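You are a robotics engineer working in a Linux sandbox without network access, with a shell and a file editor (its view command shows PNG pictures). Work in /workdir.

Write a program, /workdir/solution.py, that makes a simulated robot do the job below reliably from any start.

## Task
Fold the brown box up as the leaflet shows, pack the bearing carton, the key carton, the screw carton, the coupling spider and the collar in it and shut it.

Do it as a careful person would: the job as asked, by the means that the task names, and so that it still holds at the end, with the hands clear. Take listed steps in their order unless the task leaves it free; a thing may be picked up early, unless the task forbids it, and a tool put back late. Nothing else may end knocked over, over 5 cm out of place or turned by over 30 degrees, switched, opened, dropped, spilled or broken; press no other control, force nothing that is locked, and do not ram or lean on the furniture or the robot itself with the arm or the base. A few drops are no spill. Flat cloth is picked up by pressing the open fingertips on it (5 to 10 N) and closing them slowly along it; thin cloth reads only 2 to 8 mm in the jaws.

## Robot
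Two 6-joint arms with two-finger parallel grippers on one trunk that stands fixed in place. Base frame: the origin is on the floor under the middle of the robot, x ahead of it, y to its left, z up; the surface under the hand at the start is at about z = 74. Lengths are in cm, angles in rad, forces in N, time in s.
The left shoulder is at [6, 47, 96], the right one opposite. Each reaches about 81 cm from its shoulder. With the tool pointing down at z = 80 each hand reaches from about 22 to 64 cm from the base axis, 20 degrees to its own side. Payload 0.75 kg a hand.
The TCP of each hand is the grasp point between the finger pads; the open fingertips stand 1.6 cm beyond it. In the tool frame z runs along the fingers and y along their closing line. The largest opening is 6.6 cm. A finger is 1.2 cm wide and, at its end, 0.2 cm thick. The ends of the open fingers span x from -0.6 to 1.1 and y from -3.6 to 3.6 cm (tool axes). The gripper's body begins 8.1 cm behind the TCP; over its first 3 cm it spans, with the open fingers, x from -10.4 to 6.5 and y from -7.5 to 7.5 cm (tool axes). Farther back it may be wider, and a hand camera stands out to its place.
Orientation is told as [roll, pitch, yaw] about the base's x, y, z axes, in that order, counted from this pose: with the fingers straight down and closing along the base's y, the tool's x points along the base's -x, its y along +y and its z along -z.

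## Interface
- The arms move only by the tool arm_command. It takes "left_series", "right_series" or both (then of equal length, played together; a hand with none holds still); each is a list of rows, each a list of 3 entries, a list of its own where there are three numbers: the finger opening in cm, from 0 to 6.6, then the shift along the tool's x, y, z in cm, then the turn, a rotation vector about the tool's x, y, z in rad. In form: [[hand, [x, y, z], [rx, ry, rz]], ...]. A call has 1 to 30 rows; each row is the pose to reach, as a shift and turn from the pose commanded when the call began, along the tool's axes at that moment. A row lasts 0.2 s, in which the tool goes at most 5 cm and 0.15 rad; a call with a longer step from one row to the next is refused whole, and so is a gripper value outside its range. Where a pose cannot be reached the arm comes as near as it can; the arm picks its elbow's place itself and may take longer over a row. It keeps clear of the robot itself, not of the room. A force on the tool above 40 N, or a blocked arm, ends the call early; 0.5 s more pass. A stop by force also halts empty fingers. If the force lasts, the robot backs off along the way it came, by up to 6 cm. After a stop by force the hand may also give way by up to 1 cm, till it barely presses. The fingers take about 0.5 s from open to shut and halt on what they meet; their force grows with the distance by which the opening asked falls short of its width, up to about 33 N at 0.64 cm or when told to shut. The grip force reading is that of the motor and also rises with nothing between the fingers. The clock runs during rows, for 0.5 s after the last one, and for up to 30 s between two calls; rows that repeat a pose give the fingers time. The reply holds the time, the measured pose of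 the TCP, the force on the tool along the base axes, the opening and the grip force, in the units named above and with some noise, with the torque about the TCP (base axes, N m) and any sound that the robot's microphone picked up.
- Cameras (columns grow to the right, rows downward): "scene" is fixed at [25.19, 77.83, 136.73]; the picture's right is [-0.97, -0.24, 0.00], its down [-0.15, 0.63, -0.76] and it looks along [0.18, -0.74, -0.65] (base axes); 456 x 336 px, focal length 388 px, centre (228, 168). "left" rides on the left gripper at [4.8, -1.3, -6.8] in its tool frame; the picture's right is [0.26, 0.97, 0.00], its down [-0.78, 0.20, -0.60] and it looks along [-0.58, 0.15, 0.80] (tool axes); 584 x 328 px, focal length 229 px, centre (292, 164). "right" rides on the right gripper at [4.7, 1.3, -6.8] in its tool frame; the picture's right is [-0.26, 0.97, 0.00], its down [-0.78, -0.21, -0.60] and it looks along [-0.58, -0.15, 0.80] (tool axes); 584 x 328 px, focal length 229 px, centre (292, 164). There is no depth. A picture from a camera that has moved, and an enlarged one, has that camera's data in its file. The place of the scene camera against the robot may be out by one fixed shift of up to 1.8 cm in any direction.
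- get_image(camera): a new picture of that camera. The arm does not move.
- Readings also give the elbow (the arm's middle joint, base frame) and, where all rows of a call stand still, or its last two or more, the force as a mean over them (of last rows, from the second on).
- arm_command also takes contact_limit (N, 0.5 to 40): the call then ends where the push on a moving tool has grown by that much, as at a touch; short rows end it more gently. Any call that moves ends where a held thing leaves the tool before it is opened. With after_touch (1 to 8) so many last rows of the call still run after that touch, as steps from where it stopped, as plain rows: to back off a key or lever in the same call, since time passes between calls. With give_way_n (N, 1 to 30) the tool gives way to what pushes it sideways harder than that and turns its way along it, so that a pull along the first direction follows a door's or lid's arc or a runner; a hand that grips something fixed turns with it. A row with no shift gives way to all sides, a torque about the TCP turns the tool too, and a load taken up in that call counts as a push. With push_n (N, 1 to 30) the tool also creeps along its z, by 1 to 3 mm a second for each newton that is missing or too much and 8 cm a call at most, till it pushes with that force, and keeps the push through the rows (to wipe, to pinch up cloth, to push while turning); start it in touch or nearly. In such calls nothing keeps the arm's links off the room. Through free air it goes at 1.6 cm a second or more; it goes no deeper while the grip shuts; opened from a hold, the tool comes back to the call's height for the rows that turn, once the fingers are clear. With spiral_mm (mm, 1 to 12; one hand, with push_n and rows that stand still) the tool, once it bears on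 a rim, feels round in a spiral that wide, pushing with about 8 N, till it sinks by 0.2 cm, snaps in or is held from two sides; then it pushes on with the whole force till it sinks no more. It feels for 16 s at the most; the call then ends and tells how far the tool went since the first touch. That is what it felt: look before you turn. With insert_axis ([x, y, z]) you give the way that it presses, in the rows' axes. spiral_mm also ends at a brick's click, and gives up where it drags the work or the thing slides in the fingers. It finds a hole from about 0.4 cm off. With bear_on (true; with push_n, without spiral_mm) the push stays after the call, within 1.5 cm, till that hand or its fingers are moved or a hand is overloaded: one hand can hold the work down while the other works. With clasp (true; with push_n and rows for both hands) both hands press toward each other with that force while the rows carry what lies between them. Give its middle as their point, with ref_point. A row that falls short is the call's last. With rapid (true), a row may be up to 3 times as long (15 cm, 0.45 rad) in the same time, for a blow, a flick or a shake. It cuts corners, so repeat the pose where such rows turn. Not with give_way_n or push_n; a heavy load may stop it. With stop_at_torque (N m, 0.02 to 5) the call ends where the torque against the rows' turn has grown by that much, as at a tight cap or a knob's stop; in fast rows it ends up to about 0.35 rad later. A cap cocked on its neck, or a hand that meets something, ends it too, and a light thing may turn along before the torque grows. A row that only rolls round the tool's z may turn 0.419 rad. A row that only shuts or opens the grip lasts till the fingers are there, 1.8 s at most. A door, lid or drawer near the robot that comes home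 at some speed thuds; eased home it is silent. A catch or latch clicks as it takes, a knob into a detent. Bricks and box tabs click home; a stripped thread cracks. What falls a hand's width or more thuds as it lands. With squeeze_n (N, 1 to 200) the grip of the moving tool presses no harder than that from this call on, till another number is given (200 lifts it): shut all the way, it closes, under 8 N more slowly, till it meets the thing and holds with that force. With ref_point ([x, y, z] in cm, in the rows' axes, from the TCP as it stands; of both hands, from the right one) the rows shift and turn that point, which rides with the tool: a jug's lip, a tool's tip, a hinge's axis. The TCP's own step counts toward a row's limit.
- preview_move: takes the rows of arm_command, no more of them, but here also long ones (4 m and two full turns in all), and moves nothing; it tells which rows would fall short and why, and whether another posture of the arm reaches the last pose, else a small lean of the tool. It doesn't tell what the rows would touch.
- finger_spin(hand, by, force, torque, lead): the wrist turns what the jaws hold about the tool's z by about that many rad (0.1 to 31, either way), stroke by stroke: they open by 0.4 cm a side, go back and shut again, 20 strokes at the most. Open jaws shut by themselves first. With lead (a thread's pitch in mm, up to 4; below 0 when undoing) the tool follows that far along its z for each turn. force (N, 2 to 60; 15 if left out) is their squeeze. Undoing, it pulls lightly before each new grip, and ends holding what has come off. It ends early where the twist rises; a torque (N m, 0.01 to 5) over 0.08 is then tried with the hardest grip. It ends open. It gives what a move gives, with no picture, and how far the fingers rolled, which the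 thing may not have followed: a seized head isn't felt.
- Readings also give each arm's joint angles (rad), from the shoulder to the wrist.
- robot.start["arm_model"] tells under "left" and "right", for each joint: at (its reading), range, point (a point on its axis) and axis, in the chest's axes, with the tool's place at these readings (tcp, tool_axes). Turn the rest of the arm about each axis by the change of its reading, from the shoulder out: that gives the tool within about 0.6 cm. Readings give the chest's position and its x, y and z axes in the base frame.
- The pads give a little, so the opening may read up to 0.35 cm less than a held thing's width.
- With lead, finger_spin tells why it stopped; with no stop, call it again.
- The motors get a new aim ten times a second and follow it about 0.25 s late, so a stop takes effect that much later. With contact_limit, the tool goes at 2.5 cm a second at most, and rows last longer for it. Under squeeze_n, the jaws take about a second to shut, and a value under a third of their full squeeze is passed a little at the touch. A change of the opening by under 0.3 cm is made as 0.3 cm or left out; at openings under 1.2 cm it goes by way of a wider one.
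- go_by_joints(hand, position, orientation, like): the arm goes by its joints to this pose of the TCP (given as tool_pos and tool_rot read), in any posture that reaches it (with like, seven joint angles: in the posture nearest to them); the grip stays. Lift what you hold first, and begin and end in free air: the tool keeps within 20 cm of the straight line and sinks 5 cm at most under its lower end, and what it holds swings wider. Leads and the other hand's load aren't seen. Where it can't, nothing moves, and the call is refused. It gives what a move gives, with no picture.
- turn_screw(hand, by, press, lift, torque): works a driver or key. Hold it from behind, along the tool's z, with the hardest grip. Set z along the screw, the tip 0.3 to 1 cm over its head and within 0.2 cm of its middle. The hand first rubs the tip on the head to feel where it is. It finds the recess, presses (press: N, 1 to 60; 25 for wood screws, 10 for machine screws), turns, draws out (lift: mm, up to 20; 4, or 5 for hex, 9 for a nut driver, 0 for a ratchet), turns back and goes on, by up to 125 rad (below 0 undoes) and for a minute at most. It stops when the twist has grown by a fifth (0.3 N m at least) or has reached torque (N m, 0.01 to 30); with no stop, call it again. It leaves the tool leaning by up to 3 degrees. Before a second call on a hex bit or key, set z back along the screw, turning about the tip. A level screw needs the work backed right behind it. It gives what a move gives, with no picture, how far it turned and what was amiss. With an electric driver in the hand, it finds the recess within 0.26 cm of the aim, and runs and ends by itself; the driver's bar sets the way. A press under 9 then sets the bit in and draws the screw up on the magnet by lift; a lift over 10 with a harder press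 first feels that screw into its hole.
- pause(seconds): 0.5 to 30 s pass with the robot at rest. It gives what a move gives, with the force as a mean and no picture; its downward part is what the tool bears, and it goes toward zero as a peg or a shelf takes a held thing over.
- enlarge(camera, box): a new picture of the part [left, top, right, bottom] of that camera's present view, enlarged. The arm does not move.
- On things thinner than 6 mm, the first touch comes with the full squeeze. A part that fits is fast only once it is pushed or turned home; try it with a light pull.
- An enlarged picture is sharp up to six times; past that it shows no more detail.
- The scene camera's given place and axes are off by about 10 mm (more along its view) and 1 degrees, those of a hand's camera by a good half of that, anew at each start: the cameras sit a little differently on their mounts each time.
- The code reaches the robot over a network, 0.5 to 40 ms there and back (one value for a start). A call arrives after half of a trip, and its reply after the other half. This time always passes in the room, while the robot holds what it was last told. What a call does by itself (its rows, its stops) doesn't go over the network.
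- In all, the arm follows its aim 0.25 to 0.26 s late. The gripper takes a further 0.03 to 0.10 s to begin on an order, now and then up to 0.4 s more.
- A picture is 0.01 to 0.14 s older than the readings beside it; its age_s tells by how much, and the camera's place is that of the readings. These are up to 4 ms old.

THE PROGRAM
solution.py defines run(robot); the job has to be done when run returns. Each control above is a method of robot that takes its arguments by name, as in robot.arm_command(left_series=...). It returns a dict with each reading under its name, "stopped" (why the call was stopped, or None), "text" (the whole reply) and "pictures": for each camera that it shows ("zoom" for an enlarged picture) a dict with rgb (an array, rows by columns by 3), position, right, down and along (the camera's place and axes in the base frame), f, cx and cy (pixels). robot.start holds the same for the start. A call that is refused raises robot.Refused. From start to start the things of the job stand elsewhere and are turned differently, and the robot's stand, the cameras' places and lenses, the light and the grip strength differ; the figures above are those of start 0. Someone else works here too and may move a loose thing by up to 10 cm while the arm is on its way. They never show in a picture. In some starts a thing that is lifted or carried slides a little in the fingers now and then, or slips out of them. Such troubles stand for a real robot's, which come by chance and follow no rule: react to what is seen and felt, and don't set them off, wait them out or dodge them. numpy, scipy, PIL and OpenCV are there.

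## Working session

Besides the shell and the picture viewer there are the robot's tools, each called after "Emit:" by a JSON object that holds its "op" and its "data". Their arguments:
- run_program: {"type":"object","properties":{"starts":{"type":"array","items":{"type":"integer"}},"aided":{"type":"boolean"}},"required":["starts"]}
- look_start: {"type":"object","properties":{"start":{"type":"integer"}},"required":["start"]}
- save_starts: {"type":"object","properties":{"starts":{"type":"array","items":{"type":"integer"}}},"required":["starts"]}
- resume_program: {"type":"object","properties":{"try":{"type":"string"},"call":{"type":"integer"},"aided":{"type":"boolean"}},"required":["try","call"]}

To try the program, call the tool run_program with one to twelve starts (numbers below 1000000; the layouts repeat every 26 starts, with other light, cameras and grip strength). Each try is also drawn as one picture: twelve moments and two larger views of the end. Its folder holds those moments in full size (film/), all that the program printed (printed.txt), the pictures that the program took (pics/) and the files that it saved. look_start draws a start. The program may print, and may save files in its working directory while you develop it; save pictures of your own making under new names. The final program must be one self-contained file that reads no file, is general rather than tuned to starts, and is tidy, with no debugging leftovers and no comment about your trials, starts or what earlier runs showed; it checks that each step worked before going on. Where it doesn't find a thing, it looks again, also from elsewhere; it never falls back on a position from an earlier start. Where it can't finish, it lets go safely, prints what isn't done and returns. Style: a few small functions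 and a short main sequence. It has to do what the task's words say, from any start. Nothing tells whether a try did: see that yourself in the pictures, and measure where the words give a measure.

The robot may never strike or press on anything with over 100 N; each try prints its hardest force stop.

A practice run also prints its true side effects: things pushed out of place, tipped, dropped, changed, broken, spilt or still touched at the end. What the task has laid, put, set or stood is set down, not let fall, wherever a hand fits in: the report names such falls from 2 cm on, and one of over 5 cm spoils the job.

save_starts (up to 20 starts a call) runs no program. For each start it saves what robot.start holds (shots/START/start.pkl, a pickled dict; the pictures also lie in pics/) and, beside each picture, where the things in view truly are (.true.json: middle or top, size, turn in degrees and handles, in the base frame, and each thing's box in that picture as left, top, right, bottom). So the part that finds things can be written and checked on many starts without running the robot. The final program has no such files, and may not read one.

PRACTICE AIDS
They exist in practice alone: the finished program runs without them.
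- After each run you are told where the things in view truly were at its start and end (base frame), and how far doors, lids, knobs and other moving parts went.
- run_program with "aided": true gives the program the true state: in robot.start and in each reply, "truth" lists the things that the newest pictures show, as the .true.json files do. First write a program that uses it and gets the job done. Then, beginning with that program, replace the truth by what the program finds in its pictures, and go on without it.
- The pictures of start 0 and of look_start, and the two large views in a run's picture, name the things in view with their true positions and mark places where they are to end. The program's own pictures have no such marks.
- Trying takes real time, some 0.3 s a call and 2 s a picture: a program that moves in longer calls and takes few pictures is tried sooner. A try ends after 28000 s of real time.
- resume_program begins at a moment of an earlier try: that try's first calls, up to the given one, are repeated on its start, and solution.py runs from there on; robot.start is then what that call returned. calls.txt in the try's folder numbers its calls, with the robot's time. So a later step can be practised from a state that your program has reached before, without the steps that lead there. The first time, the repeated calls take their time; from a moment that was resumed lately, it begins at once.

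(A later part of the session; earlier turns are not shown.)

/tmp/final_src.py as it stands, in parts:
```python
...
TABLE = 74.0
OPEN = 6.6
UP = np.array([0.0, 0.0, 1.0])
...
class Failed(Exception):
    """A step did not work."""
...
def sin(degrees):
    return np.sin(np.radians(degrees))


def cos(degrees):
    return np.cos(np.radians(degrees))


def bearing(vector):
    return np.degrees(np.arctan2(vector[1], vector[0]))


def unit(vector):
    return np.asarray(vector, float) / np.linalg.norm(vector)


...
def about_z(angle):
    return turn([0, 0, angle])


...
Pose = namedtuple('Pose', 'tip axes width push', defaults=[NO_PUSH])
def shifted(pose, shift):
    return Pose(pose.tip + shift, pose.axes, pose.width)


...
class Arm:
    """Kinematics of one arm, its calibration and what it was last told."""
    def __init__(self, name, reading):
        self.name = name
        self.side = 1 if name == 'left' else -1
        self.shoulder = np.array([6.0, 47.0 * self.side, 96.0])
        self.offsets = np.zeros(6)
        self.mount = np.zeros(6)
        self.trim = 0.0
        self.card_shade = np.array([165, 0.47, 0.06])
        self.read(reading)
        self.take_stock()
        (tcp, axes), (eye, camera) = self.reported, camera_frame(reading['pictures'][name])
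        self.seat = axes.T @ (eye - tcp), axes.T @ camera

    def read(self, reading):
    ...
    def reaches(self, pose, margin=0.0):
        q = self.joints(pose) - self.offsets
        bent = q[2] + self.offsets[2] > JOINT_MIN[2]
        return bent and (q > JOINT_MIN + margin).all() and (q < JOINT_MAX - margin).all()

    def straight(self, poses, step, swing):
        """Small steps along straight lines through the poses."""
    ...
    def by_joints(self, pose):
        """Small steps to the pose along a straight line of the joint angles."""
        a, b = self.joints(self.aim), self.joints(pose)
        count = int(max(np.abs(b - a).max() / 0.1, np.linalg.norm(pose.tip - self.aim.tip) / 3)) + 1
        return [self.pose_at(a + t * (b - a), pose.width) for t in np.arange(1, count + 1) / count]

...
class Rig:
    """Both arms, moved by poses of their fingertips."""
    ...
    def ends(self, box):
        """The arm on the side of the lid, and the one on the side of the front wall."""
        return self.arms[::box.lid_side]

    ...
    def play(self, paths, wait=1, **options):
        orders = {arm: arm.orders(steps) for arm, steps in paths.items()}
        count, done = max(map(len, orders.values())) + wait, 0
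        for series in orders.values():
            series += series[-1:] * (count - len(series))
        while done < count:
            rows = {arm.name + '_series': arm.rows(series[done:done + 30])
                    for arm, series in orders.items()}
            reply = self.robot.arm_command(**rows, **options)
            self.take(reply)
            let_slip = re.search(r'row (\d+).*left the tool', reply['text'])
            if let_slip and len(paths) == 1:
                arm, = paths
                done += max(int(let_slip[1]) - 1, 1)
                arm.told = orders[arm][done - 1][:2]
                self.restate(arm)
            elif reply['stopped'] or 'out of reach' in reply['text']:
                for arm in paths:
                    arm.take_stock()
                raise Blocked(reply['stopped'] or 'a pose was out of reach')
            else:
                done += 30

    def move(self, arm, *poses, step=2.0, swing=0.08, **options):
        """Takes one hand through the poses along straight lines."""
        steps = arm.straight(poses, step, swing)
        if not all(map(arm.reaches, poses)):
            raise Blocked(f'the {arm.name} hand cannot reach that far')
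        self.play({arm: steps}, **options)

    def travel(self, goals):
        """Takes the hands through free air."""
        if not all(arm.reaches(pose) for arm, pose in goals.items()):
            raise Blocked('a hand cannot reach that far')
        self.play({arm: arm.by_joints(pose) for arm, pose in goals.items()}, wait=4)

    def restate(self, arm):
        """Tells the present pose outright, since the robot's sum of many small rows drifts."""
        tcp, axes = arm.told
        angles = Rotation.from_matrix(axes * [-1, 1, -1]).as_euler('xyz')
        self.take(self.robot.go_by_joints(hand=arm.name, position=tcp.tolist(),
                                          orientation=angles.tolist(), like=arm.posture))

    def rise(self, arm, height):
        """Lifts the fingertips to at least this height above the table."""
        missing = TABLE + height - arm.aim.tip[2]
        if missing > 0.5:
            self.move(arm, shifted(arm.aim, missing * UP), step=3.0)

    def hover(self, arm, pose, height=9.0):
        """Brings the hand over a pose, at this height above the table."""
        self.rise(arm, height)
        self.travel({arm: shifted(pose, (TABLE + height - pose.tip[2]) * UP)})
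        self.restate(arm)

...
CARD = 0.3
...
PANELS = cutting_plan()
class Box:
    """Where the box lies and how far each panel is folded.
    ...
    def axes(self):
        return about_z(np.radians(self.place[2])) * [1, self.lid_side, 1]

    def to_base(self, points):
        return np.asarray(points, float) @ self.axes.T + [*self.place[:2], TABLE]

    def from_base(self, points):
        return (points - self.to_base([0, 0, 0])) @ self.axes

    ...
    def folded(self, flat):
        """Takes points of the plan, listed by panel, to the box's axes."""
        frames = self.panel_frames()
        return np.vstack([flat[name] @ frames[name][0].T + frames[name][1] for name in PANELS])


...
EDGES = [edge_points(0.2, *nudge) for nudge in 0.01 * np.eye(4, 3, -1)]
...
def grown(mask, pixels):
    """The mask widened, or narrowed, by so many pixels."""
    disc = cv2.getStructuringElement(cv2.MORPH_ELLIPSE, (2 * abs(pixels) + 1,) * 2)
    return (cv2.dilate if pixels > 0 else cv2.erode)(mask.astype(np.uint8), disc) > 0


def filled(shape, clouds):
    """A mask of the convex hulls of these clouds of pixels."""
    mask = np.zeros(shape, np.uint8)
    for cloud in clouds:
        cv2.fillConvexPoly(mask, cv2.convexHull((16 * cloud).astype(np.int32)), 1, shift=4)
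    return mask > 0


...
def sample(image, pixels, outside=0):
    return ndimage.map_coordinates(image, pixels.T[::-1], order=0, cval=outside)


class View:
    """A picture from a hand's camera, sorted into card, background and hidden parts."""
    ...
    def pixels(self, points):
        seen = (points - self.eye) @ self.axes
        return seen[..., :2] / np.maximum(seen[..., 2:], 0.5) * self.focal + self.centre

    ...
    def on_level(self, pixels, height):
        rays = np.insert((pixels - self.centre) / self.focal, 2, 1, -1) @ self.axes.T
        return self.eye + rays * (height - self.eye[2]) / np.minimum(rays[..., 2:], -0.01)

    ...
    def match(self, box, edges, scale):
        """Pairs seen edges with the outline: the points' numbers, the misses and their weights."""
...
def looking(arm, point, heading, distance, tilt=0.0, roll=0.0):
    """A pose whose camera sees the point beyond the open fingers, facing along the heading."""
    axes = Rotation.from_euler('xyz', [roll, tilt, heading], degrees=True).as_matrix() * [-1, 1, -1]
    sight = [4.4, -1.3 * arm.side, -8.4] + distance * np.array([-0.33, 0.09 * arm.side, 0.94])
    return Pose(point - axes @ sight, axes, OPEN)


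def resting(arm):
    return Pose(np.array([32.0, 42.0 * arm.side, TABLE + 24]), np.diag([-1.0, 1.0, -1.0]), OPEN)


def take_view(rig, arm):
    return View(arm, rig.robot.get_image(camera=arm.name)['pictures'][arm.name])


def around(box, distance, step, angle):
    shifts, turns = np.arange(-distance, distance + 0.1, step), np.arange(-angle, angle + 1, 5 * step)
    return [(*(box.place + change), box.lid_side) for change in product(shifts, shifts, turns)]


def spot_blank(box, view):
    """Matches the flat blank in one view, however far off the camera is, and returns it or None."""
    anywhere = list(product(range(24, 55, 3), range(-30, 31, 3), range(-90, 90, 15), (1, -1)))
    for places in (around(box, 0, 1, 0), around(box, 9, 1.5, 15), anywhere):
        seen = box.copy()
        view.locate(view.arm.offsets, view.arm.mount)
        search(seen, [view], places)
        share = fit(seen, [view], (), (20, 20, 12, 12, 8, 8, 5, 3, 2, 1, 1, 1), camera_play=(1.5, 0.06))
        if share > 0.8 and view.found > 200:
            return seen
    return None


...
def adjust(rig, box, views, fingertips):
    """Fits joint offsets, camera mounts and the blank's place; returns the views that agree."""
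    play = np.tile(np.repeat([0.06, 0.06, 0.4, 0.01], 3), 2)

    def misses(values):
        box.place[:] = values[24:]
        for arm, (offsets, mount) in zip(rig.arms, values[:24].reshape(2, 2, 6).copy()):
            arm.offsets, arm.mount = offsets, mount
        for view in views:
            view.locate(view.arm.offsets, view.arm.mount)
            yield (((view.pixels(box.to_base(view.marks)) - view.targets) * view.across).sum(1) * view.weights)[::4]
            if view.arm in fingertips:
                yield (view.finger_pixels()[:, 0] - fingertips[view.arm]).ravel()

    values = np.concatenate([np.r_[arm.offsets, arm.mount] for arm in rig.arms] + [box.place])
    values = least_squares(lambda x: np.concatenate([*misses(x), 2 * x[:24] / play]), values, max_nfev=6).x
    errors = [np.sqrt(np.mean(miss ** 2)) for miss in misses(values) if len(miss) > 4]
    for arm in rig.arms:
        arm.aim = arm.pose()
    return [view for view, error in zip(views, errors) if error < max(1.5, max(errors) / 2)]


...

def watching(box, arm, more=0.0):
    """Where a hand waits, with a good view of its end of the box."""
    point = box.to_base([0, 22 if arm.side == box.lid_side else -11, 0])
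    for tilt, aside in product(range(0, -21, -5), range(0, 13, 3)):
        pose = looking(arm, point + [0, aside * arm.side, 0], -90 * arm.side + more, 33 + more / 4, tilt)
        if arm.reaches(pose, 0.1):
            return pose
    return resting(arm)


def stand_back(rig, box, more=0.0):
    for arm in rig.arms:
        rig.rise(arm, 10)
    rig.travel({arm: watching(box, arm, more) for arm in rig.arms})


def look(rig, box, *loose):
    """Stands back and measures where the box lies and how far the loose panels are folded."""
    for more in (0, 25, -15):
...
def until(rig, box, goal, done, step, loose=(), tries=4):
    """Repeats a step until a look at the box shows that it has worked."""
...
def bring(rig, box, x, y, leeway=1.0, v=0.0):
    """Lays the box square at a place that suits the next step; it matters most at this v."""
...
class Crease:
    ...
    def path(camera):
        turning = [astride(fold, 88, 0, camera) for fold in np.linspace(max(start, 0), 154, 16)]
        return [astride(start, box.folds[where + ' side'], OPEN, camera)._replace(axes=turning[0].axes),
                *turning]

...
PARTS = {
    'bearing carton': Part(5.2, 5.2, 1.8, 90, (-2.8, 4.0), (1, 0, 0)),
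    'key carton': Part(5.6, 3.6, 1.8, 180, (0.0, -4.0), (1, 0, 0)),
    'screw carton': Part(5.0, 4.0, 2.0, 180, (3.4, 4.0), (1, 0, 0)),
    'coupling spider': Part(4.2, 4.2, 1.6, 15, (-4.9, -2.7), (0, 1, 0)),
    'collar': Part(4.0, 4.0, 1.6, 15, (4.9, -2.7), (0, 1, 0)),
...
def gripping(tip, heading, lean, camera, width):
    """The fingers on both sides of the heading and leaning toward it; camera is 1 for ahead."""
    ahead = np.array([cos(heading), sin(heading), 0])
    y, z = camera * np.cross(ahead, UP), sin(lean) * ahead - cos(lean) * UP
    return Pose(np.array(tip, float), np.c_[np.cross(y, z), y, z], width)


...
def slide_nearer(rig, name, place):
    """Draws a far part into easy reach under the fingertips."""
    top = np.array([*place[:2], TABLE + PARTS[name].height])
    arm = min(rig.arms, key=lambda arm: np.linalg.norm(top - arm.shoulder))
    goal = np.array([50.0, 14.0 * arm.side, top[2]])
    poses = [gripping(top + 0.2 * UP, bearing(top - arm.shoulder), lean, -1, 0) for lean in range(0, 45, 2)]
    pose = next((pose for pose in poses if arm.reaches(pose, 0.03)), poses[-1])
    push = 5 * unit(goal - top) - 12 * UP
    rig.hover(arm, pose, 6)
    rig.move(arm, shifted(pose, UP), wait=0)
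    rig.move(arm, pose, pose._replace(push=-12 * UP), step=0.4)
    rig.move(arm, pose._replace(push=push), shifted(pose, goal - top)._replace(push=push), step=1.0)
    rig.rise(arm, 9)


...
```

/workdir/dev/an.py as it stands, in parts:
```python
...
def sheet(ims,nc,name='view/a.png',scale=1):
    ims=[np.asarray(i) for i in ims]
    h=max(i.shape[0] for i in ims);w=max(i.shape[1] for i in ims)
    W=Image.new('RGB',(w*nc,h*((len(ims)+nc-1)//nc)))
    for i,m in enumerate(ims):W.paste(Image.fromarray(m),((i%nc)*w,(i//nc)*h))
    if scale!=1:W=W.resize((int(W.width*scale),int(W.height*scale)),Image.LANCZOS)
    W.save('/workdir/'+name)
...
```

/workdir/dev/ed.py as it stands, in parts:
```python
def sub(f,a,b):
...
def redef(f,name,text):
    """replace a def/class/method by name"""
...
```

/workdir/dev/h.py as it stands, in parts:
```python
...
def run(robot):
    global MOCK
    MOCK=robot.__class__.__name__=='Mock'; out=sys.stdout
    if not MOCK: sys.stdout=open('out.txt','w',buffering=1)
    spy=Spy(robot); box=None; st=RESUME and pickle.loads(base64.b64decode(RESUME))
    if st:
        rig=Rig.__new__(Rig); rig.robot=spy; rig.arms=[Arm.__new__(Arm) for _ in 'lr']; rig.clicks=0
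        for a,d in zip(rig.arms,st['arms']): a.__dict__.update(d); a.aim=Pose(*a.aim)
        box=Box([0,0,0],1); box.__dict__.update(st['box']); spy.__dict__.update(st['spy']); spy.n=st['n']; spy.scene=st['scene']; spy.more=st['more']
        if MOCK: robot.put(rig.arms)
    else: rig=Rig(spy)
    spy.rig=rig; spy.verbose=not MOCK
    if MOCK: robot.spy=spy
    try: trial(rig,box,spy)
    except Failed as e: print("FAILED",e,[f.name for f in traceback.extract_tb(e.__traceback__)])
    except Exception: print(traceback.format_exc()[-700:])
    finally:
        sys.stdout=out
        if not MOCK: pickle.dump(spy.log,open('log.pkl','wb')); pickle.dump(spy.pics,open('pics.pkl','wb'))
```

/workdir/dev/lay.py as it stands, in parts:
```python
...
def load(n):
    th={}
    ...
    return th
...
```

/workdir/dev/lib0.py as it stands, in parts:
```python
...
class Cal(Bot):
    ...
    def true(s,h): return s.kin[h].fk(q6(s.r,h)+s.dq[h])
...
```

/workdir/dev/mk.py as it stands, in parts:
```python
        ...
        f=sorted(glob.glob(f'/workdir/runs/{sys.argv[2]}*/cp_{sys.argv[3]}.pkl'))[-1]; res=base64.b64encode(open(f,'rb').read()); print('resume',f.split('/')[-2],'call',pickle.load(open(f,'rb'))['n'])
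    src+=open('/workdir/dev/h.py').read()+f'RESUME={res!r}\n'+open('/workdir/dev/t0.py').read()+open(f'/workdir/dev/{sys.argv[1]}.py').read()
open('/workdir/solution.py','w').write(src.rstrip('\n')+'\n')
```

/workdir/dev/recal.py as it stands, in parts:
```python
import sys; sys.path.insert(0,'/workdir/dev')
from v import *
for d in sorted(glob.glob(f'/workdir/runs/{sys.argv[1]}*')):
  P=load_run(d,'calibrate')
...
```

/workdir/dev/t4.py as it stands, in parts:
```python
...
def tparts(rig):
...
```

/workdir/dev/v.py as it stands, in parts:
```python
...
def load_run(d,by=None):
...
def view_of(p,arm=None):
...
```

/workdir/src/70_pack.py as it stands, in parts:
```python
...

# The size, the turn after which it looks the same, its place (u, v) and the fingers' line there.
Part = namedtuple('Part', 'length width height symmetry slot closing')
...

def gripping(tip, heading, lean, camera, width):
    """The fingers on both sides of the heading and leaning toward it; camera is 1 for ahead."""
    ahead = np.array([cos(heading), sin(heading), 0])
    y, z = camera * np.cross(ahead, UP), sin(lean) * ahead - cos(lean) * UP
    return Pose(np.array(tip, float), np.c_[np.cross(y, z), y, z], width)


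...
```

View /workdir/view/a.png

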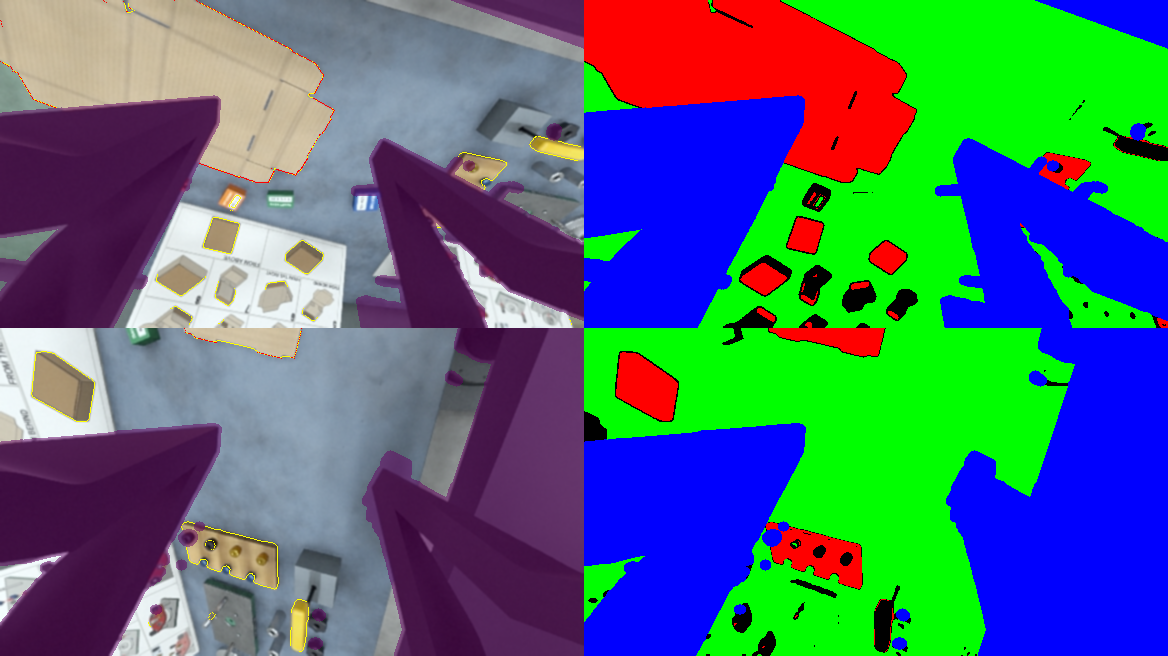

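```bash
cd /workdir && cat > /tmp/e.py <<'EOF'
import sys; sys.path.insert(0,'/workdir/dev')
from ed import *
sub('32',"""    anywhere = list(product(range(24, 55, 3), range(-30, 31, 3), range(-90, 90, 15), (1, -1)))
    for places in (around(box, 0, 1, 0), around(box, 9, 1.5, 15), anywhere):""","""    anywhere = [product(range(24, 55, 3), range(-30, 31, 3), range(-90, 90, 15), [side]) for side in (1, -1)]
    for places in (around(box, 0, 1, 0), around(box, 9, 1.5, 15), *anywhere):""")
EOF
python /tmp/e.py; python dev/recal.py 074_start20; cat > /tmp/p.py <<'EOF'
import sys; sys.path.insert(0,'/workdir/dev')
from v import *
rows={k:[] for k in PARTS}
for n in range(26):
    for h in('left','right'):
        d=json.load(open(f'/workdir/shots/{n}/pics/000_{h}.true.json')); im=np.array(Image.open(f'/workdir/shots/{n}/pics/000_{h}.png').convert('RGB'))
        for t in d['things']:
            if t['name'] in PARTS and 'box' in t:
                l,u,r,b=t['box']; x,y=(l+r)//2,(u+b)//2
                if 30<x<554 and 30<y<298: rows[t['name']].append(cv2.resize(im[y-30:y+30,x-30:x+30],None,fx=1.6,fy=1.6))
print({k:len(v) for k,v in rows.items()})
sheet([(v*12)[i] for v in rows.values() for i in range(12)],12)
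EOF
python /tmp/p.py
```

```text
074_start20 95 x x x x 99 96 99 97 98 95 97 99 99 99 99 99 99 99 93 97 99 97 97 97 98 
    True [-0.48  0.03 -0.38] [ 0.5  0.1  0.1 -2.2  0.3  2.8] [-1.6 -0.1  0.3  3.4  1.3  0.7] [-0.39 -0.29  0.17] [ 0.24 -0.24 -1.85]
{'bearing carton': 30, 'key carton': 30, 'screw carton': 27, 'coupling spider': 31, 'collar': 26}
```

View /workdir/view/a.png

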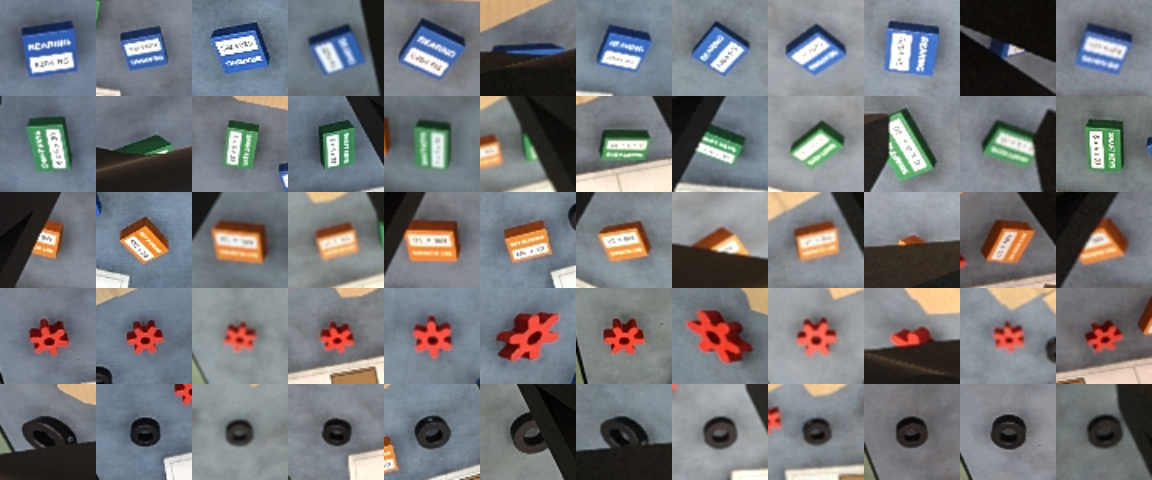

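```bash
cd /workdir && cat > /tmp/p.py <<'EOF'
import sys; sys.path.insert(0,'/workdir/dev')
from v import *
S={k:[] for k in list(PARTS)+['bg']}
for n in range(26):
    st=pickle.load(open(f'/workdir/shots/{n}/start.pkl','rb'))
    for h in('left','right'):
        a=Arm(h,st); View(a,st['pictures'][h]); v=View(a,st['pictures'][h])
        if a.card_shade[1]==.47: continue
        for t in json.load(open(f'/workdir/shots/{n}/pics/000_{h}.true.json'))['things']:
            if t['name'] in PARTS and 'box' in t:
                l,u,r,b=t['box']; s=np.s_[u:b,l:r]
                if v.fingers[s].any() or min(l,u)<3: continue
                X=np.c_[v.light[s].ravel(),v.warmth[s].ravel(),v.green[s].ravel()]; bg=np.median(np.c_[v.light[u-3,l:r],v.warmth[u-3,l:r],v.green[u-3,l:r]],0)
                d=np.linalg.norm((X-bg)[:,1:],axis=1) if t['name']!='collar' else -X[:,0]
                S[t['name']].append(np.median(X[d>np.percentile(d,68)],0)); S['bg'].append(bg)
for k,x in S.items(): print(k,len(x),*np.percentile(x,[0,10,50,90,100],axis=0).T)
EOF
python /tmp/p.py
```

```text
bearing carton 19 [0.59 0.62 0.69 0.73 0.78] [-1.48 -1.45 -1.39 -1.24 -1.2 ] [-0.12 -0.11 -0.1  -0.08 -0.08]
key carton 12 [0.41 0.59 0.63 0.69 0.71] [-0.73 -0.69 -0.66 -0.62 -0.61] [0.3  0.31 0.37 0.43 0.46]
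screw carton 9 [0.64 0.65 0.78 0.89 0.89] [0.24 0.49 0.71 0.93 0.97] [-0.04 -0.02  0.02  0.04  0.06]
coupling spider 20 [0.35 0.39 0.56 0.66 0.66] [0.53 0.68 0.89 0.98 1.04] [-0.63 -0.62 -0.56 -0.47 -0.42]
collar 18 [0.12 0.12 0.15 0.21 0.22] [-0.57 -0.55 -0.49 -0.43 -0.41] [-0.11 -0.11 -0.1  -0.09 -0.08]
bg 78 [0.6  0.63 0.7  0.8  1.01] [-0.66 -0.65 -0.61 -0.57 -0.02] [-0.07 -0.06 -0.06 -0.05 -0.  ]
```

```bash
cd /workdir && git init -q . 2>/dev/null; printf 'runs\nshots\npics\nview\nstart0\n' > .gitignore; git add -A >/dev/null 2>&1; git commit -qm wip 2>/dev/null; mv src/60_lid.py src/80_lid.py; cat > src/60_parts.py <<'EOF'


# --------------------------------------------------------------------------------------- parts

# A part's shape is a bar of this size, repeated at each turn after which it looks the same. Then
# its width in the fingers, its place (u, v) in the box, the fingers' line there, and its colour.
Part = namedtuple('Part', 'bar symmetry width slot closing colour')
PARTS = {
    'bearing carton': Part((5.2, 5.2, 1.8), 90, 5.2, (-2.8, 4.0), (1, 0, 0),
                           lambda view: -1.2 - 1.3 * view.warmth),
    'key carton': Part((5.6, 3.6, 1.8), 180, 3.6, (0.0, -3.9), (1, 0, 0),
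                       lambda view: 2.3 * view.green - 0.25),
    'screw carton': Part((5.0, 4.0, 2.0), 180, 4.0, (3.4, 4.0), (1, 0, 0),
                         lambda view: np.minimum(view.warmth - 0.15, 1 + 5 * view.green)),
    'coupling spider': Part((4.4, 1.0, 1.6), 60, 4.2, (-4.7, -2.4), (0, 1, 0),
                            lambda view: -0.5 - 2 * view.green),
    'collar': Part((3.9, 1.1, 1.6), 30, 4.0, (4.7, -2.4), (0, 1, 0),
                   lambda view: 0.8 - 1.8 * view.light - 3 * np.abs(view.green + 0.08) * (view.light > 0.2)
                   - np.maximum(view.warmth + 0.25, 0)),
}


def bars(name):
    """The corners of the bars that make up a part, from the middle of its foot."""
    corners = np.array(list(product((-0.5, 0.5), (-0.5, 0.5), (0, 1)))) * PARTS[name].bar
    return np.array([corners @ about_z(np.radians(yaw)) for yaw in range(0, 180, PARTS[name].symmetry)])


BARS = {name: bars(name) for name in PARTS}


def part_corners(name, place):
    return BARS[name] @ about_z(np.radians(place[3])).T + place[:3]


def ground_at(box, point):
    """The height of the card or the table under a point."""
    u, v, _ = box.from_base(point)
    return TABLE + CARD * (abs(u) < 8.2 and -8.7 < v < 30)


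def fit_part(view, name, place, blob):
    """Lays a part's shape over a blob of its colour; returns how well it fits, and its place."""
    label = (view.light > 0.95) & (view.warmth < -0.15) & name.endswith('carton')
    covered = ndimage.binary_fill_holes(grown(grown(blob | label, 2), -2))
    votes = cv2.GaussianBlur(np.float32(~view.fingers * (1.5 * covered + 0.5 * blob - 1)), (0, 0), 1.2)

    def shape(other):
        return filled(view.shape, view.pixels(part_corners(name, other)))

    turns = range(0, PARTS[name].symmetry, 15)
    for step in (0.8, 0.5, 0.3, 0.2, 0.1, 0.05):
        changes = product((0, -step, step), (0, -step, step), [0], turns if step > 0.3 else (0, -20 * step, 20 * step))
        place = max((place + change for change in changes), key=lambda other: votes[shape(other)].sum())
    drawn = shape(place)
    spill = (blob & ~grown(drawn, 2)).sum() / blob.sum()
    cut_off = drawn.sum() > drawn[1:-1, 1:-1].sum() or (drawn & view.fingers).any()
    return min(covered[drawn].mean(), 3 * blob[drawn].mean()) - 2 * spill - 0.15 * cut_off, place


def spot_part(view, box, name):
    """How well the best match of a part in this view fits, and its place (x, y, z, yaw)."""
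    colour, height = PARTS[name].colour(view), PARTS[name].bar[2]
    matches = [(0, None)]
    for threshold in (0, 0.2, 0.4):
        labels, count = ndimage.label(grown(grown((colour > threshold) & ~view.fingers, 1), -1))
        for number in np.flatnonzero(np.bincount(labels.ravel())[1:] > 60) + 1:
            blob = labels == number
            middle = view.on_level(view.grid[blob].mean(0), TABLE + height / 2)
            place = np.array([*middle[:2], ground_at(box, middle), 0])
            size = filled(view.shape, view.pixels(part_corners(name, place))).sum()
            if 20 < middle[0] < 78 and abs(middle[1]) < 54 and 0.2 * size < blob.sum() < 1.6 * size:
                matches.append(fit_part(view, name, place, blob))
    return max(matches, key=lambda match: match[0])
EOF
python - <<'EOF'
import re
s=open('/workdir/src/70_pack.py').read()
a=s.index('# The size, the turn'); b=s.index('def gripping')
open('/workdir/src/70_pack.py','w').write(s[:a]+s[b:])
EOF
cat > dev/tparts.py <<'EOF'
import sys; sys.path.insert(0,'/workdir/dev')
from v import *
R=[]; t0=time.time()
for d in sorted(glob.glob(f'/workdir/runs/{sys.argv[1]}*')):
    th={}; P=load_run(d); k=0
    for p in P:
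        th.update({t['name']:t for t in p['truth'] or []})
        if sys.argv[2] not in p['by']: continue
        k+=1
        if k%int(sys.argv[3]): continue
        v=view_of(p); b=Box(p['box'][0],p['box'][1])
        for name in PARTS:
            q,pl=spot_part(v,b,name); t=th[name]; tp=np.array([*t['centre'][:2],t['foot_top_z'][0],t['yaw']]); px=v.pixels(part_corners(name,tp)); vis=(~sample(v.fingers,px.reshape(-1,2),True)).mean()
            e=np.full(4,np.nan) if pl is None else pl-tp; s=PARTS[name].symmetry; e[3]=(e[3]+s/2)%s-s/2
            c=(px if pl is None else v.pixels(part_corners(name,pl))).reshape(-1,2).mean(0); im=cv2.resize(cv2.getRectSubPix(np.uint8(v.rgb),(64,64),tuple(map(float,np.clip(c,0,600)))),None,fx=1.5,fy=1.5)
            if pl is not None: cv2.polylines(im,[cv2.convexHull(np.int32((x-c+32)*1.5)) for x in v.pixels(part_corners(name,pl))[:3]],True,(255,255,0))
            cv2.putText(im,'%s %.2f'%(name[:3],q),(1,10),0,.4,(0,255,255))
            R.append((name,vis,q,e,np.linalg.norm(v.eye-tp[:3]),im))
print(len(R)//5,'views',time.time()-t0); bad=[]
for name in PARTS:
    X=[r for r in R if r[0]==name]; good=[r for r in X if r[1]==1 and r[4]<50]; ok=[r for r in X if r[2]>.6 and np.hypot(*r[3][:2])<1.5]; wrong=[r for r in X if r[2]>.45 and np.hypot(*r[3][:2])>1.5]
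    print(name,'visible q',np.percentile([r[2] for r in good] or [0],[0,10,50,100]),len(good),'err',np.std([r[3] for r in ok],0),np.abs([r[3] for r in ok]).max(0),len(ok),'wrong',np.array([r[2] for r in wrong]))
    bad+=[r[5] for r in wrong[:6]+[r for r in good if r[2]<.7][:6]]
if bad: sheet(bad,12)
EOF
python dev/tparts.py '07[47]_' look 5
```

```text
53 views 21.281726598739624
bearing carton visible q [0.9  0.93 0.95 0.97] 15 err [0.35 0.27 0.   3.25] [ 1.1   0.56  0.   10.  ] 40 wrong [0.95 1.  ]
key carton visible q [0.81 0.86 0.94 0.97] 7 err [0.27 0.36 0.   4.88] [ 0.74  1.29  0.   18.  ] 19 wrong [1.   1.   0.53 0.54]
screw carton visible q [0.91 0.91 0.91 0.91] 1 err [ 0.51  0.28  0.   36.76] [ 0.93  0.62  0.   87.  ] 5 wrong [0.76 0.79 0.85 0.85 0.66 0.57 0.86 0.91 0.57 0.95 0.61 0.99 0.62 0.68 0.81 0.64 0.77 0.55 0.66 0.63 0.57 0.59 0.66 0.45 0.6  0.56 0.65 0.73 0.73 0.73 0.83 0.6  0.66]
coupling spider visible q [0.85 0.85 0.86 0.87] 3 err [0.25 0.14 0.   5.67] [ 0.73  0.36  0.   12.  ] 19 wrong [0.49 0.51]
collar visible q [0.85 0.88 0.91 0.95] 15 err [0.24 0.21 0.   8.97] [ 1.17  0.56  0.   15.  ] 31 wrong [0.49]
```

View /workdir/view/a.png

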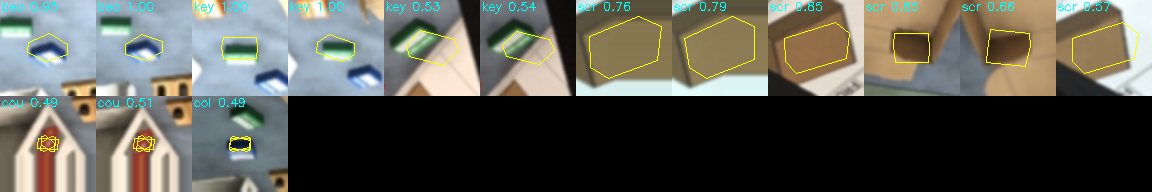

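```bash
cd /workdir && cat > /tmp/e.py <<'EOF'
import sys; sys.path.insert(0,'/workdir/dev')
from ed import *
sub('60',"np.minimum(view.warmth - 0.15, 1 + 5 * view.green)","np.minimum(1.6 * view.light * view.warmth - 0.25, 1.2 - 5 * np.abs(view.green))")
sub('60',"""    label = (view.light > 0.95) & (view.warmth < -0.15) & name.endswith('carton')
    covered = ndimage.binary_fill_holes(grown(grown(blob | label, 2), -2))
    votes = cv2.GaussianBlur(np.float32(~view.fingers * (1.5 * covered + 0.5 * blob - 1)), (0, 0), 1.2)
""","""    covered = filled(view.shape, [view.grid[blob]])
    votes = cv2.GaussianBlur(np.float32(~view.fingers * (1.6 * covered + 0.6 * blob - 1)), (0, 0), 1.2)
""")
sub('60',"""        labels, count = ndimage.label(grown(grown((colour > threshold) & ~view.fingers, 1), -1))
        for number in np.flatnonzero(np.bincount(labels.ravel())[1:] > 60) + 1:
""","""        labels = ndimage.label(grown(grown((colour > threshold) & ~view.fingers, 1), -1))[0]
        for number in np.flatnonzero(np.bincount(labels[colour > 0.25])[1:] > 40) + 1:
""")
sub('/workdir/dev/tparts.py',"ok=[r for r in X if r[2]>.6 and","ok=[r for r in X if r[2]>.6 and r[4]<50 and")
sub('/workdir/dev/tparts.py',"np.abs([r[3] for r in ok])","np.abs([r[3] for r in ok] or [0])")
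sub('/workdir/dev/tparts.py',"if sys.argv[2] not in p['by']","if not set(sys.argv[2].split(','))&set(p['by'])")
sub('/workdir/dev/tparts.py',"v=view_of(p);","p['arm'].update({k:next(q for q in P[::-1] if q['hand']==p['hand'])['arm'][k] for k in('offsets','mount')}); v=view_of(p);")
EOF
python /tmp/e.py; python dev/tparts.py '07[247]_' look,calibrate 3
```

```text
209 views 46.827791929244995
bearing carton visible q [0.59 0.87 0.96 0.99] 36 err [0.37 0.27 0.   0.89] [0.78 0.66 0.   2.  ] 51 wrong [0.54 0.58 0.57 0.62 0.58 0.69]
key carton visible q [0.54 0.9  0.96 0.99] 42 err [0.19 0.33 0.   1.17] [0.69 0.72 0.   3.  ] 56 wrong [0.84 0.64 0.69]
screw carton visible q [0.38 0.6  0.88 0.95] 21 err [0.28 0.4  0.   4.25] [0.87 0.8  0.   9.  ] 35 wrong [0.56 0.65]
coupling spider visible q [0.85 0.88 0.91 0.95] 37 err [0.29 0.28 0.   3.14] [0.6  0.67 0.   9.  ] 60 wrong [0.66 0.48 0.65]
collar visible q [0.83 0.89 0.91 0.96] 42 err [0.28 0.32 0.   7.73] [ 0.88  0.79  0.   15.  ] 50 wrong [0.77 0.72 0.58 0.56 0.54 0.77 0.52 0.53 0.49 0.58 0.57 0.54 0.71]
```

View /workdir/view/a.png

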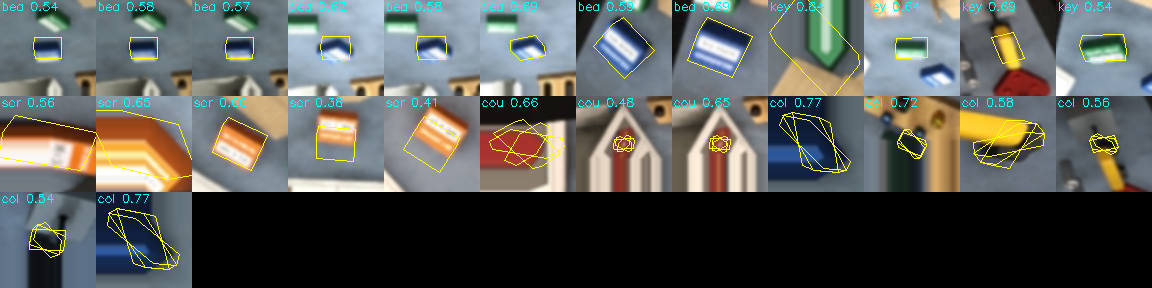

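```bash
cd /workdir && cat > src/70_pack.py <<'EOF'


# ------------------------------------------------------------------------------------- packing

SEARCH_POINTS = [(57, 16), (57, -12), (57, 32), (57, -28), (57, 2), (66, -16), (66, 16), (46, 28), (46, -24),
                 (52, 44), (52, -40), (46, 6), (46, -6), (32, 16), (32, -24), (32, 1), (32, -1)]
GRIP_HEIGHT = 0.45


def find_parts(rig, box):
    """Looks into the box and over the table till all parts are found; returns their places."""
    best = dict.fromkeys(PARTS, (0, None))
    for x, y in (box.place[:2], *SEARCH_POINTS):
        unsure = [name for name in PARTS if best[name][0] < 0.78]
        if unsure:
            arm, other = rig.arms[::1 if y > 0 else -1]
            rig.travel({arm: overlooking(arm, [x, y, TABLE], 30), other: resting(other)})
            view = take_view(rig, arm)
            for name in unsure:
                best[name] = max(best[name], spot_part(view, box, name), key=lambda match: match[0])
    return {name: place for name, (quality, place) in best.items() if quality > 0.6}


def wall_distance(box, points):
    """How far these points are, seen from above, from the standing panels."""
    rim = box.to_base(box.folded(EDGES[0]))
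    return cKDTree(rim[rim[:, 2] > TABLE + 3, :2]).query(np.array(points)[:, :2])[0]


def part_distance(name, place, points):
    beyond = np.abs((points - place[:3]) @ about_z(np.radians(place[3])))[:, :2]
    return np.linalg.norm(np.maximum(beyond - [PARTS[name].bar[0] / 2, PARTS[name].width / 2], 0), axis=1)


def gripping(tip, heading, lean, camera, width):
    """The fingers on both sides of the heading and leaning toward it; camera is 1 for ahead."""
    ahead = np.array([cos(heading), sin(heading), 0])
    y, z = camera * np.cross(ahead, UP), sin(lean) * ahead - cos(lean) * UP
    return Pose(np.array(tip, float), np.c_[np.cross(y, z), y, z], width)


def backed_off(pose, distance):
    return shifted(pose, -distance * pose.axes[:, 2])


def setting_down(box, arm, name, grip):
    """The pose that sets a part, held by this grip, in its place, and how far it then tilts."""
    part, pitch = PARTS[name], np.degrees(np.arcsin(grip.axes[2, 0]))
    tip, across = box.to_base([*part.slot, CARD + GRIP_HEIGHT]), bearing(box.axes @ part.closing)
    for tilt, side in product(sorted(range(-60, 61, 2), key=abs), (90, -90)):
        pose = gripping(tip, across + side, pitch + tilt, 1, 0)
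        if arm.reaches(pose, 0.03) and arm.reaches(shifted(pose, 7 * UP), 0.03):
            break
    return pose, abs(tilt)


def best_grip(rig, box, name, places):
    """The cost, arm and pose of the handiest grip; there is no arm if the part is too far off."""
    part, place, choices = PARTS[name], places[name], [(np.inf, None, None)]
    for arm, heading, camera in product(rig.arms, place[3] + np.arange(0, 360, part.symmetry), (1, -1)):
        for lean in range(0, 17, 4):
            pose = gripping(place[:3] + GRIP_HEIGHT * UP, heading, lean, camera, min(part.width + 1.8, OPEN))
            if arm.reaches(pose, 0.05) and arm.reaches(backed_off(pose, 9), 0.05):
                tips = pose.tip + np.outer([-0.5, 0.5], pose.width * pose.axes[:, 1])
                room = np.min([wall_distance(box, tips) - 1.2] + [
                    part_distance(other, places[other], tips) for other in places if other != name])
                overhang = max((pose.axes @ [-11.2, 0, -11])[0] - 7, 0)
                tilt = setting_down(box, arm, name, pose)[1]
                choices.append((lean + 2 * tilt + 50 * max(1.2 - room, 0) + 10 * overhang, arm, pose))
    return min(choices, key=lambda choice: choice[0])


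def slide_nearer(rig, name, place):
    """Draws a far part into easy reach under the fingertips."""
    top = place[:3] + PARTS[name].bar[2] * UP
    arm, other = sorted(rig.arms, key=lambda arm: np.linalg.norm(top - arm.shoulder))
    goal = np.array([50.0, 16.0 * arm.side, top[2]])
    poses = [gripping(top + 0.2 * UP, bearing(top - arm.shoulder), lean, -1, 0) for lean in range(0, 45, 2)]
    pose = next((pose for pose in poses if arm.reaches(pose, 0.03)), poses[-1])
    push = 5 * unit(goal - top) - 12 * UP
    rig.travel({other: resting(other)})
    rig.hover(arm, pose, 6)
    rig.move(arm, shifted(pose, UP), wait=0)
    rig.move(arm, pose, pose._replace(push=-12 * UP), step=0.4)
    rig.move(arm, pose._replace(push=push), shifted(pose, goal - top)._replace(push=push), step=1.0)


def pick_up(rig, box, arm, name, place, grip):
    """Takes a last look at a part and grips it; returns the grip as it was made."""
    part, other = PARTS[name], rig.arms[arm.side > 0]
    rig.travel({other: resting(other)})
    above = backed_off(grip, 8.5)._replace(width=OPEN)
    rig.hover(arm, above, above.tip[2] - TABLE)
    quality, seen = spot_part(take_view(rig, arm), box, name)
    if quality < 0.5 or np.linalg.norm(seen[:2] - place[:2]) > 2:
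        raise Failed(f'the {name} is not where it was')
    twist = (seen[3] - place[3] + part.symmetry / 2) % part.symmetry - part.symmetry / 2
    grip = Pose(seen[:3] + GRIP_HEIGHT * UP, about_z(np.radians(twist) * (name != 'collar')) @ grip.axes, grip.width)
    rig.move(arm, backed_off(grip, 6), backed_off(grip, 2.5), wait=0)
    rig.move(arm, grip, step=0.7)
    rig.move(arm, grip._replace(width=0), squeeze_n=16, wait=4)
    if not 1.5 < arm.width < part.width + 0.6:
        raise Failed(f'the {name} is not in the fingers')
    return grip


def carry(rig, box, arm, pose):
    """Carries a part to above this pose, no higher than the other parts and the walls demand."""
    steps = [arm.aim, *arm.by_joints(pose)]
    heights = TABLE + np.interp(wall_distance(box, [step.tip for step in steps]), [6, 11], [7.0, 3.5])
    heights = np.maximum.accumulate(heights)
    rig.play({arm: arm.straight([shifted(step, (z - step.tip[2]) * UP) for step, z in zip(steps, heights)], 2, 0.12)})
    rig.restate(arm)


def put_in(rig, box, arm, name, grip):
    """Sets the part that is held by this grip down in its place in the box."""
    held, arm.laden = arm.width, True
    pose = setting_down(box, arm, name, grip)[0]
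    carry(rig, box, arm, pose)
    if arm.width < 1:
        raise Failed(f'the {name} slipped out of the fingers')
    rig.move(arm, shifted(pose, 2 * UP), wait=0)
    rig.move(arm, pose, step=0.5)
    arm.laden = False
    rig.move(arm, pose._replace(width=held + 0.8), squeeze_n=200, wait=2)


def in_place(box, name, place):
    """Whether a part lies in its own place, clear of where the wings and the flap go in."""
    corners = box.from_base(part_corners(name, place))
    return np.linalg.norm(corners.mean((0, 1))[:2] - PARTS[name].slot) < 1.2 and np.abs(corners[..., :2]).max() < 7.5


def pack(rig, box):
    """Puts the parts in, the handiest first, and looks at all of them after each."""
    places, packed = {}, set()

    def all_in():
        places.clear()
        places.update(find_parts(rig, box))
        packed.difference_update([name for name in places if not in_place(box, name, places[name])])
        return packed == set(PARTS)

    def step():
        loose = [name for name in places if name not in packed]
        if not loose:
            raise Failed('not found: ' + ', '.join(set(PARTS) - packed))
        astray = [name for name in loose if places[name][2] > TABLE]
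        grips = {name: best_grip(rig, box, name, places) for name in astray or loose}
        name = min(grips, key=lambda name: grips[name][0])
        arm, grip = grips[name][1:]
        if arm is None:
            slide_nearer(rig, name, places[name])
        else:
            put_in(rig, box, arm, name, pick_up(rig, box, arm, name, places[name], grip))
            packed.add(name)

    bring(rig, box, 32.5, -6, 1.5)
    until(rig, box, 'pack the parts', all_in, step, tries=16)
EOF
cat > /tmp/e.py <<'EOF'
import sys; sys.path.insert(0,'/workdir/dev')
from ed import *
sub('60',"lambda view: 2.3 * view.green - 0.25)","lambda view: np.minimum(2.3 * view.green - 0.25, -2 * view.warmth))")
sub('60',"in (0, 0.2, 0.4):","in (-0.3, 0, 0.2, 0.4):")
sub('60',"""    cut_off = drawn.sum() > drawn[1:-1, 1:-1].sum() or (drawn & view.fingers).any()
    return min(covered[drawn].mean(), 3 * blob[drawn].mean()) - 2 * spill - 0.15 * cut_off, place
""","""    unseen = sample(view.fingers, view.pixels(part_corners(name, place)), True).mean()
    return min(covered[drawn].mean(), 3 * blob[drawn].mean()) - 2 * spill - unseen, place
""")
sub('60',"""            if 20 < middle[0] < 78 and abs(middle[1]) < 54 and 0.2 * size < blob.sum() < 1.6 * size:
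""","""            nearby = 20 < middle[0] < 78 and abs(middle[1]) < 54 and np.linalg.norm(middle - view.eye) < 46
            if nearby and 0.2 * size < blob.sum() < 1.6 * size:
""")
redef('32','watching','''
def overlooking(arm, point, distance, more=0.0):
    """A pose from which the hand sees the point from its own side, turned by so much more."""
    for tilt, aside in product(range(0, -31, -5), range(0, 10, 3)):
        pose = looking(arm, np.add(point, [0, aside * arm.side, 0]), -90 * arm.side + more, distance, tilt)
        if arm.reaches(pose, 0.1):
            return pose
    return resting(arm)
''')
redef('32','stand_back','''
def stand_back(rig, box, more=0.0):
    """Takes each hand to where it has a good view of its end of the box."""
    for arm in rig.arms:
        rig.rise(arm, 10)
    rig.travel({arm: overlooking(arm, box.to_base([0, v, 0]), 33 + more / 4, more)
                for arm, v in zip(rig.ends(box), (22, -11))})
''')
sub('32',"        arm.aim = arm.pose()\n        free","        arm.aim, arm.laden = arm.pose(), False\n        free")
sub('10',"        self.trim = 0.0\n","        self.trim = 0.0\n        self.laden = False\n")
sub('10',"if let_slip and len(paths) == 1:","if let_slip and len(paths) == 1 and not any(arm.laden for arm in paths):")
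sub('/workdir/dev/h.py',"a.aim=Pose(*a.aim)","a.aim=Pose(*a.aim); a.laden=False")
EOF
python /tmp/e.py; cat > /tmp/p.py <<'EOF'
import sys; sys.path.insert(0,'/workdir/dev')
from v import *
from lay import load
class R: start=pickle.load(open('/workdir/shots/0/start.pkl','rb'))
rig=Rig(R)
for x,y in SEARCH_POINTS:
    a=rig.arms[y<0]; p=overlooking(a,[x,y,74],30); print((x,y),p.tip.round(0),round(np.degrees(np.arccos(-p.axes[2,2]))),end='; ')
print()
for n in range(26):
    th=load(n); s=-1 if n==20 else 1; b=Box([32.5,-6*s,0],s); b.folds.update({k:90 for k in PANELS if k not in('floor','lid','back wall')})
    pl={k:np.array([*th[k]['centre'][:2],74,th[k]['yaw']]) for k in PARTS if k in th}; o=[]; t0=time.time()
    for k in pl:
        c,a,g=best_grip(rig,b,k,pl)
        if a: p,t=setting_down(b,a,k,g); o.append('%s %s c%3.0f p%3.0f t%2.0f'%(k[:3],a.name[0],c,np.degrees(np.arcsin(g.axes[2,0])),t))
        else: o.append(k[:3]+' far            ')
    print(n,' | '.join(o),'%.1fs'%(time.time()-t0))
EOF
python /tmp/p.py
```

```text
(57, 16) [56. 22. 94.] 0; (57, -12) [ 56. -20.  94.] 0; (57, 32) [56. 38. 94.] 0; (57, -28) [ 56. -34.  94.] 0; (57, 2) [56. 18. 93.] 5; (66, -16) [ 65. -35.  90.] 25; (66, 16) [65. 35. 90.] 25; (46, 28) [45. 34. 94.] 0; (46, -24) [ 45. -30.  94.] 0; (52, 44) [51. 50. 94.] 0; (52, -40) [ 51. -46.  94.] 0; (46, 6) [45. 12. 94.] 0; (46, -6) [ 45. -12.  94.] 0; (32, 16) [31. 22. 94.] 0; (32, -24) [ 31. -30.  94.] 0; (32, 1) [31.  6. 94.] 0; (32, -1) [31. -6. 94.] 0; 
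0 bea l c  0 p  0 t 0 | key l c 12 p  8 t 2 | scr far             | cou r c 12 p 12 t 0 | col far             0.1s
1 bea l c  0 p  0 t 0 | key l c 12 p  8 t 2 | scr far             | col r c  0 p -0 t 0 0.1s
2 bea l c  8 p  8 t 0 | key far             | scr l c  4 p  4 t 0 | cou r c  0 p -0 t 0 | col r c  4 p  4 t 0 0.1s
3 bea l c  0 p  0 t 0 | key far             | scr far             | cou r c  0 p -0 t 0 | col r c  0 p  0 t 0 0.1s
4 bea l c  0 p  0 t 0 | key far             | scr far             | cou r c  4 p  4 t 0 | col r c  0 p  0 t 0 0.1s
5 bea l c  0 p  0 t 0 | key far             | scr far             | cou l c  4 p -0 t 2 | col r c 16 p 16 t 0 0.1s
6 bea l c 16 p 16 t 0 | key far             | scr far             | cou r c 19 p-16 t 0 | col r c  8 p  8 t 0 0.1s
7 bea l c  0 p  0 t 0 | key far             | scr l c  4 p  4 t 0 | cou r c  0 p  0 t 0 | col r c 16 p-16 t 0 0.1s
8 bea l c  0 p  0 t 0 | key l c 16 p-16 t 0 | scr far             | cou r c  0 p -0 t 0 | col r c  8 p  8 t 0 0.1s
9 bea l c  0 p  0 t 0 | key l c 12 p-12 t 0 | scr l c 12 p 12 t 0 | cou far             | col r c  4 p  4 t 0 0.1s
10 bea l c  4 p  4 t 0 | key l c 12 p  8 t 2 | scr far             | cou far             | col r c  0 p  0 t 0 0.1s
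11 bea l c  0 p  0 t 0 | key l c 12 p  8 t 2 | scr far             | cou l c 12 p 12 t 0 | col r c 16 p 16 t 0 0.1s
12 bea l c  0 p  0 t 0 | key l c 12 p  8 t 2 | scr far             | cou r c  0 p -0 t 0 | col far             0.1s
13 bea far             | key l c 12 p  8 t 2 | scr far             | cou r c  0 p  0 t 0 | col r c  0 p  0 t 0 0.2s
14 bea l c  0 p  0 t 0 | key far             | scr r c  8 p  8 t 0 | cou l c  8 p  8 t 0 | col r c  0 p  0 t 0 0.1s
15 bea l c  0 p  0 t 0 | key l c 12 p 12 t 0 | scr far             | cou far             | col r c 16 p 16 t 0 0.1s
16 bea l c 16 p-16 t 0 | key l c 12 p 12 t 0 | scr far             | cou r c 12 p 12 t 0 | col r c  0 p  0 t 0 0.1s
17 bea l c  8 p  8 t 0 | key far             | scr far             | cou r c 16 p 16 t 0 | col r c  0 p  0 t 0 0.1s
18 bea l c  0 p  0 t 0 | key far             | scr r c 12 p-12 t 0 | cou r c  0 p  0 t 0 | col r c  4 p  4 t 0 0.1s
19 bea l c  0 p  0 t 0 | key far             | scr far             | cou r c  0 p  0 t 0 | col r c  0 p -0 t 0 0.2s
20 bea l c  0 p  0 t 0 | key far             | scr far             | cou r c  8 p  8 t 0 | col far             0.1s
21 bea l c  0 p  0 t 0 | key far             | scr far             | cou r c  0 p  0 t 0 | col r c  0 p  0 t 0 0.1s
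22 bea l c  0 p -0 t 0 | key far             | scr far             | cou r c  8 p  8 t 0 | col r c  0 p  0 t 0 0.1s
23 bea l c  8 p  8 t 0 | key l c 12 p-12 t 0 | scr l c 16 p 16 t 0 | cou r c  0 p  0 t 0 | col far             0.1s
24 bea l c  0 p  0 t 0 | key l c 20 p-16 t 0 | scr far             | cou far             | col far             0.1s
25 bea far             | key far             | scr l c  0 p -0 t 0 | cou r c 16 p 16 t 0 | col r c  0 p  0 t 0 0.1s
```

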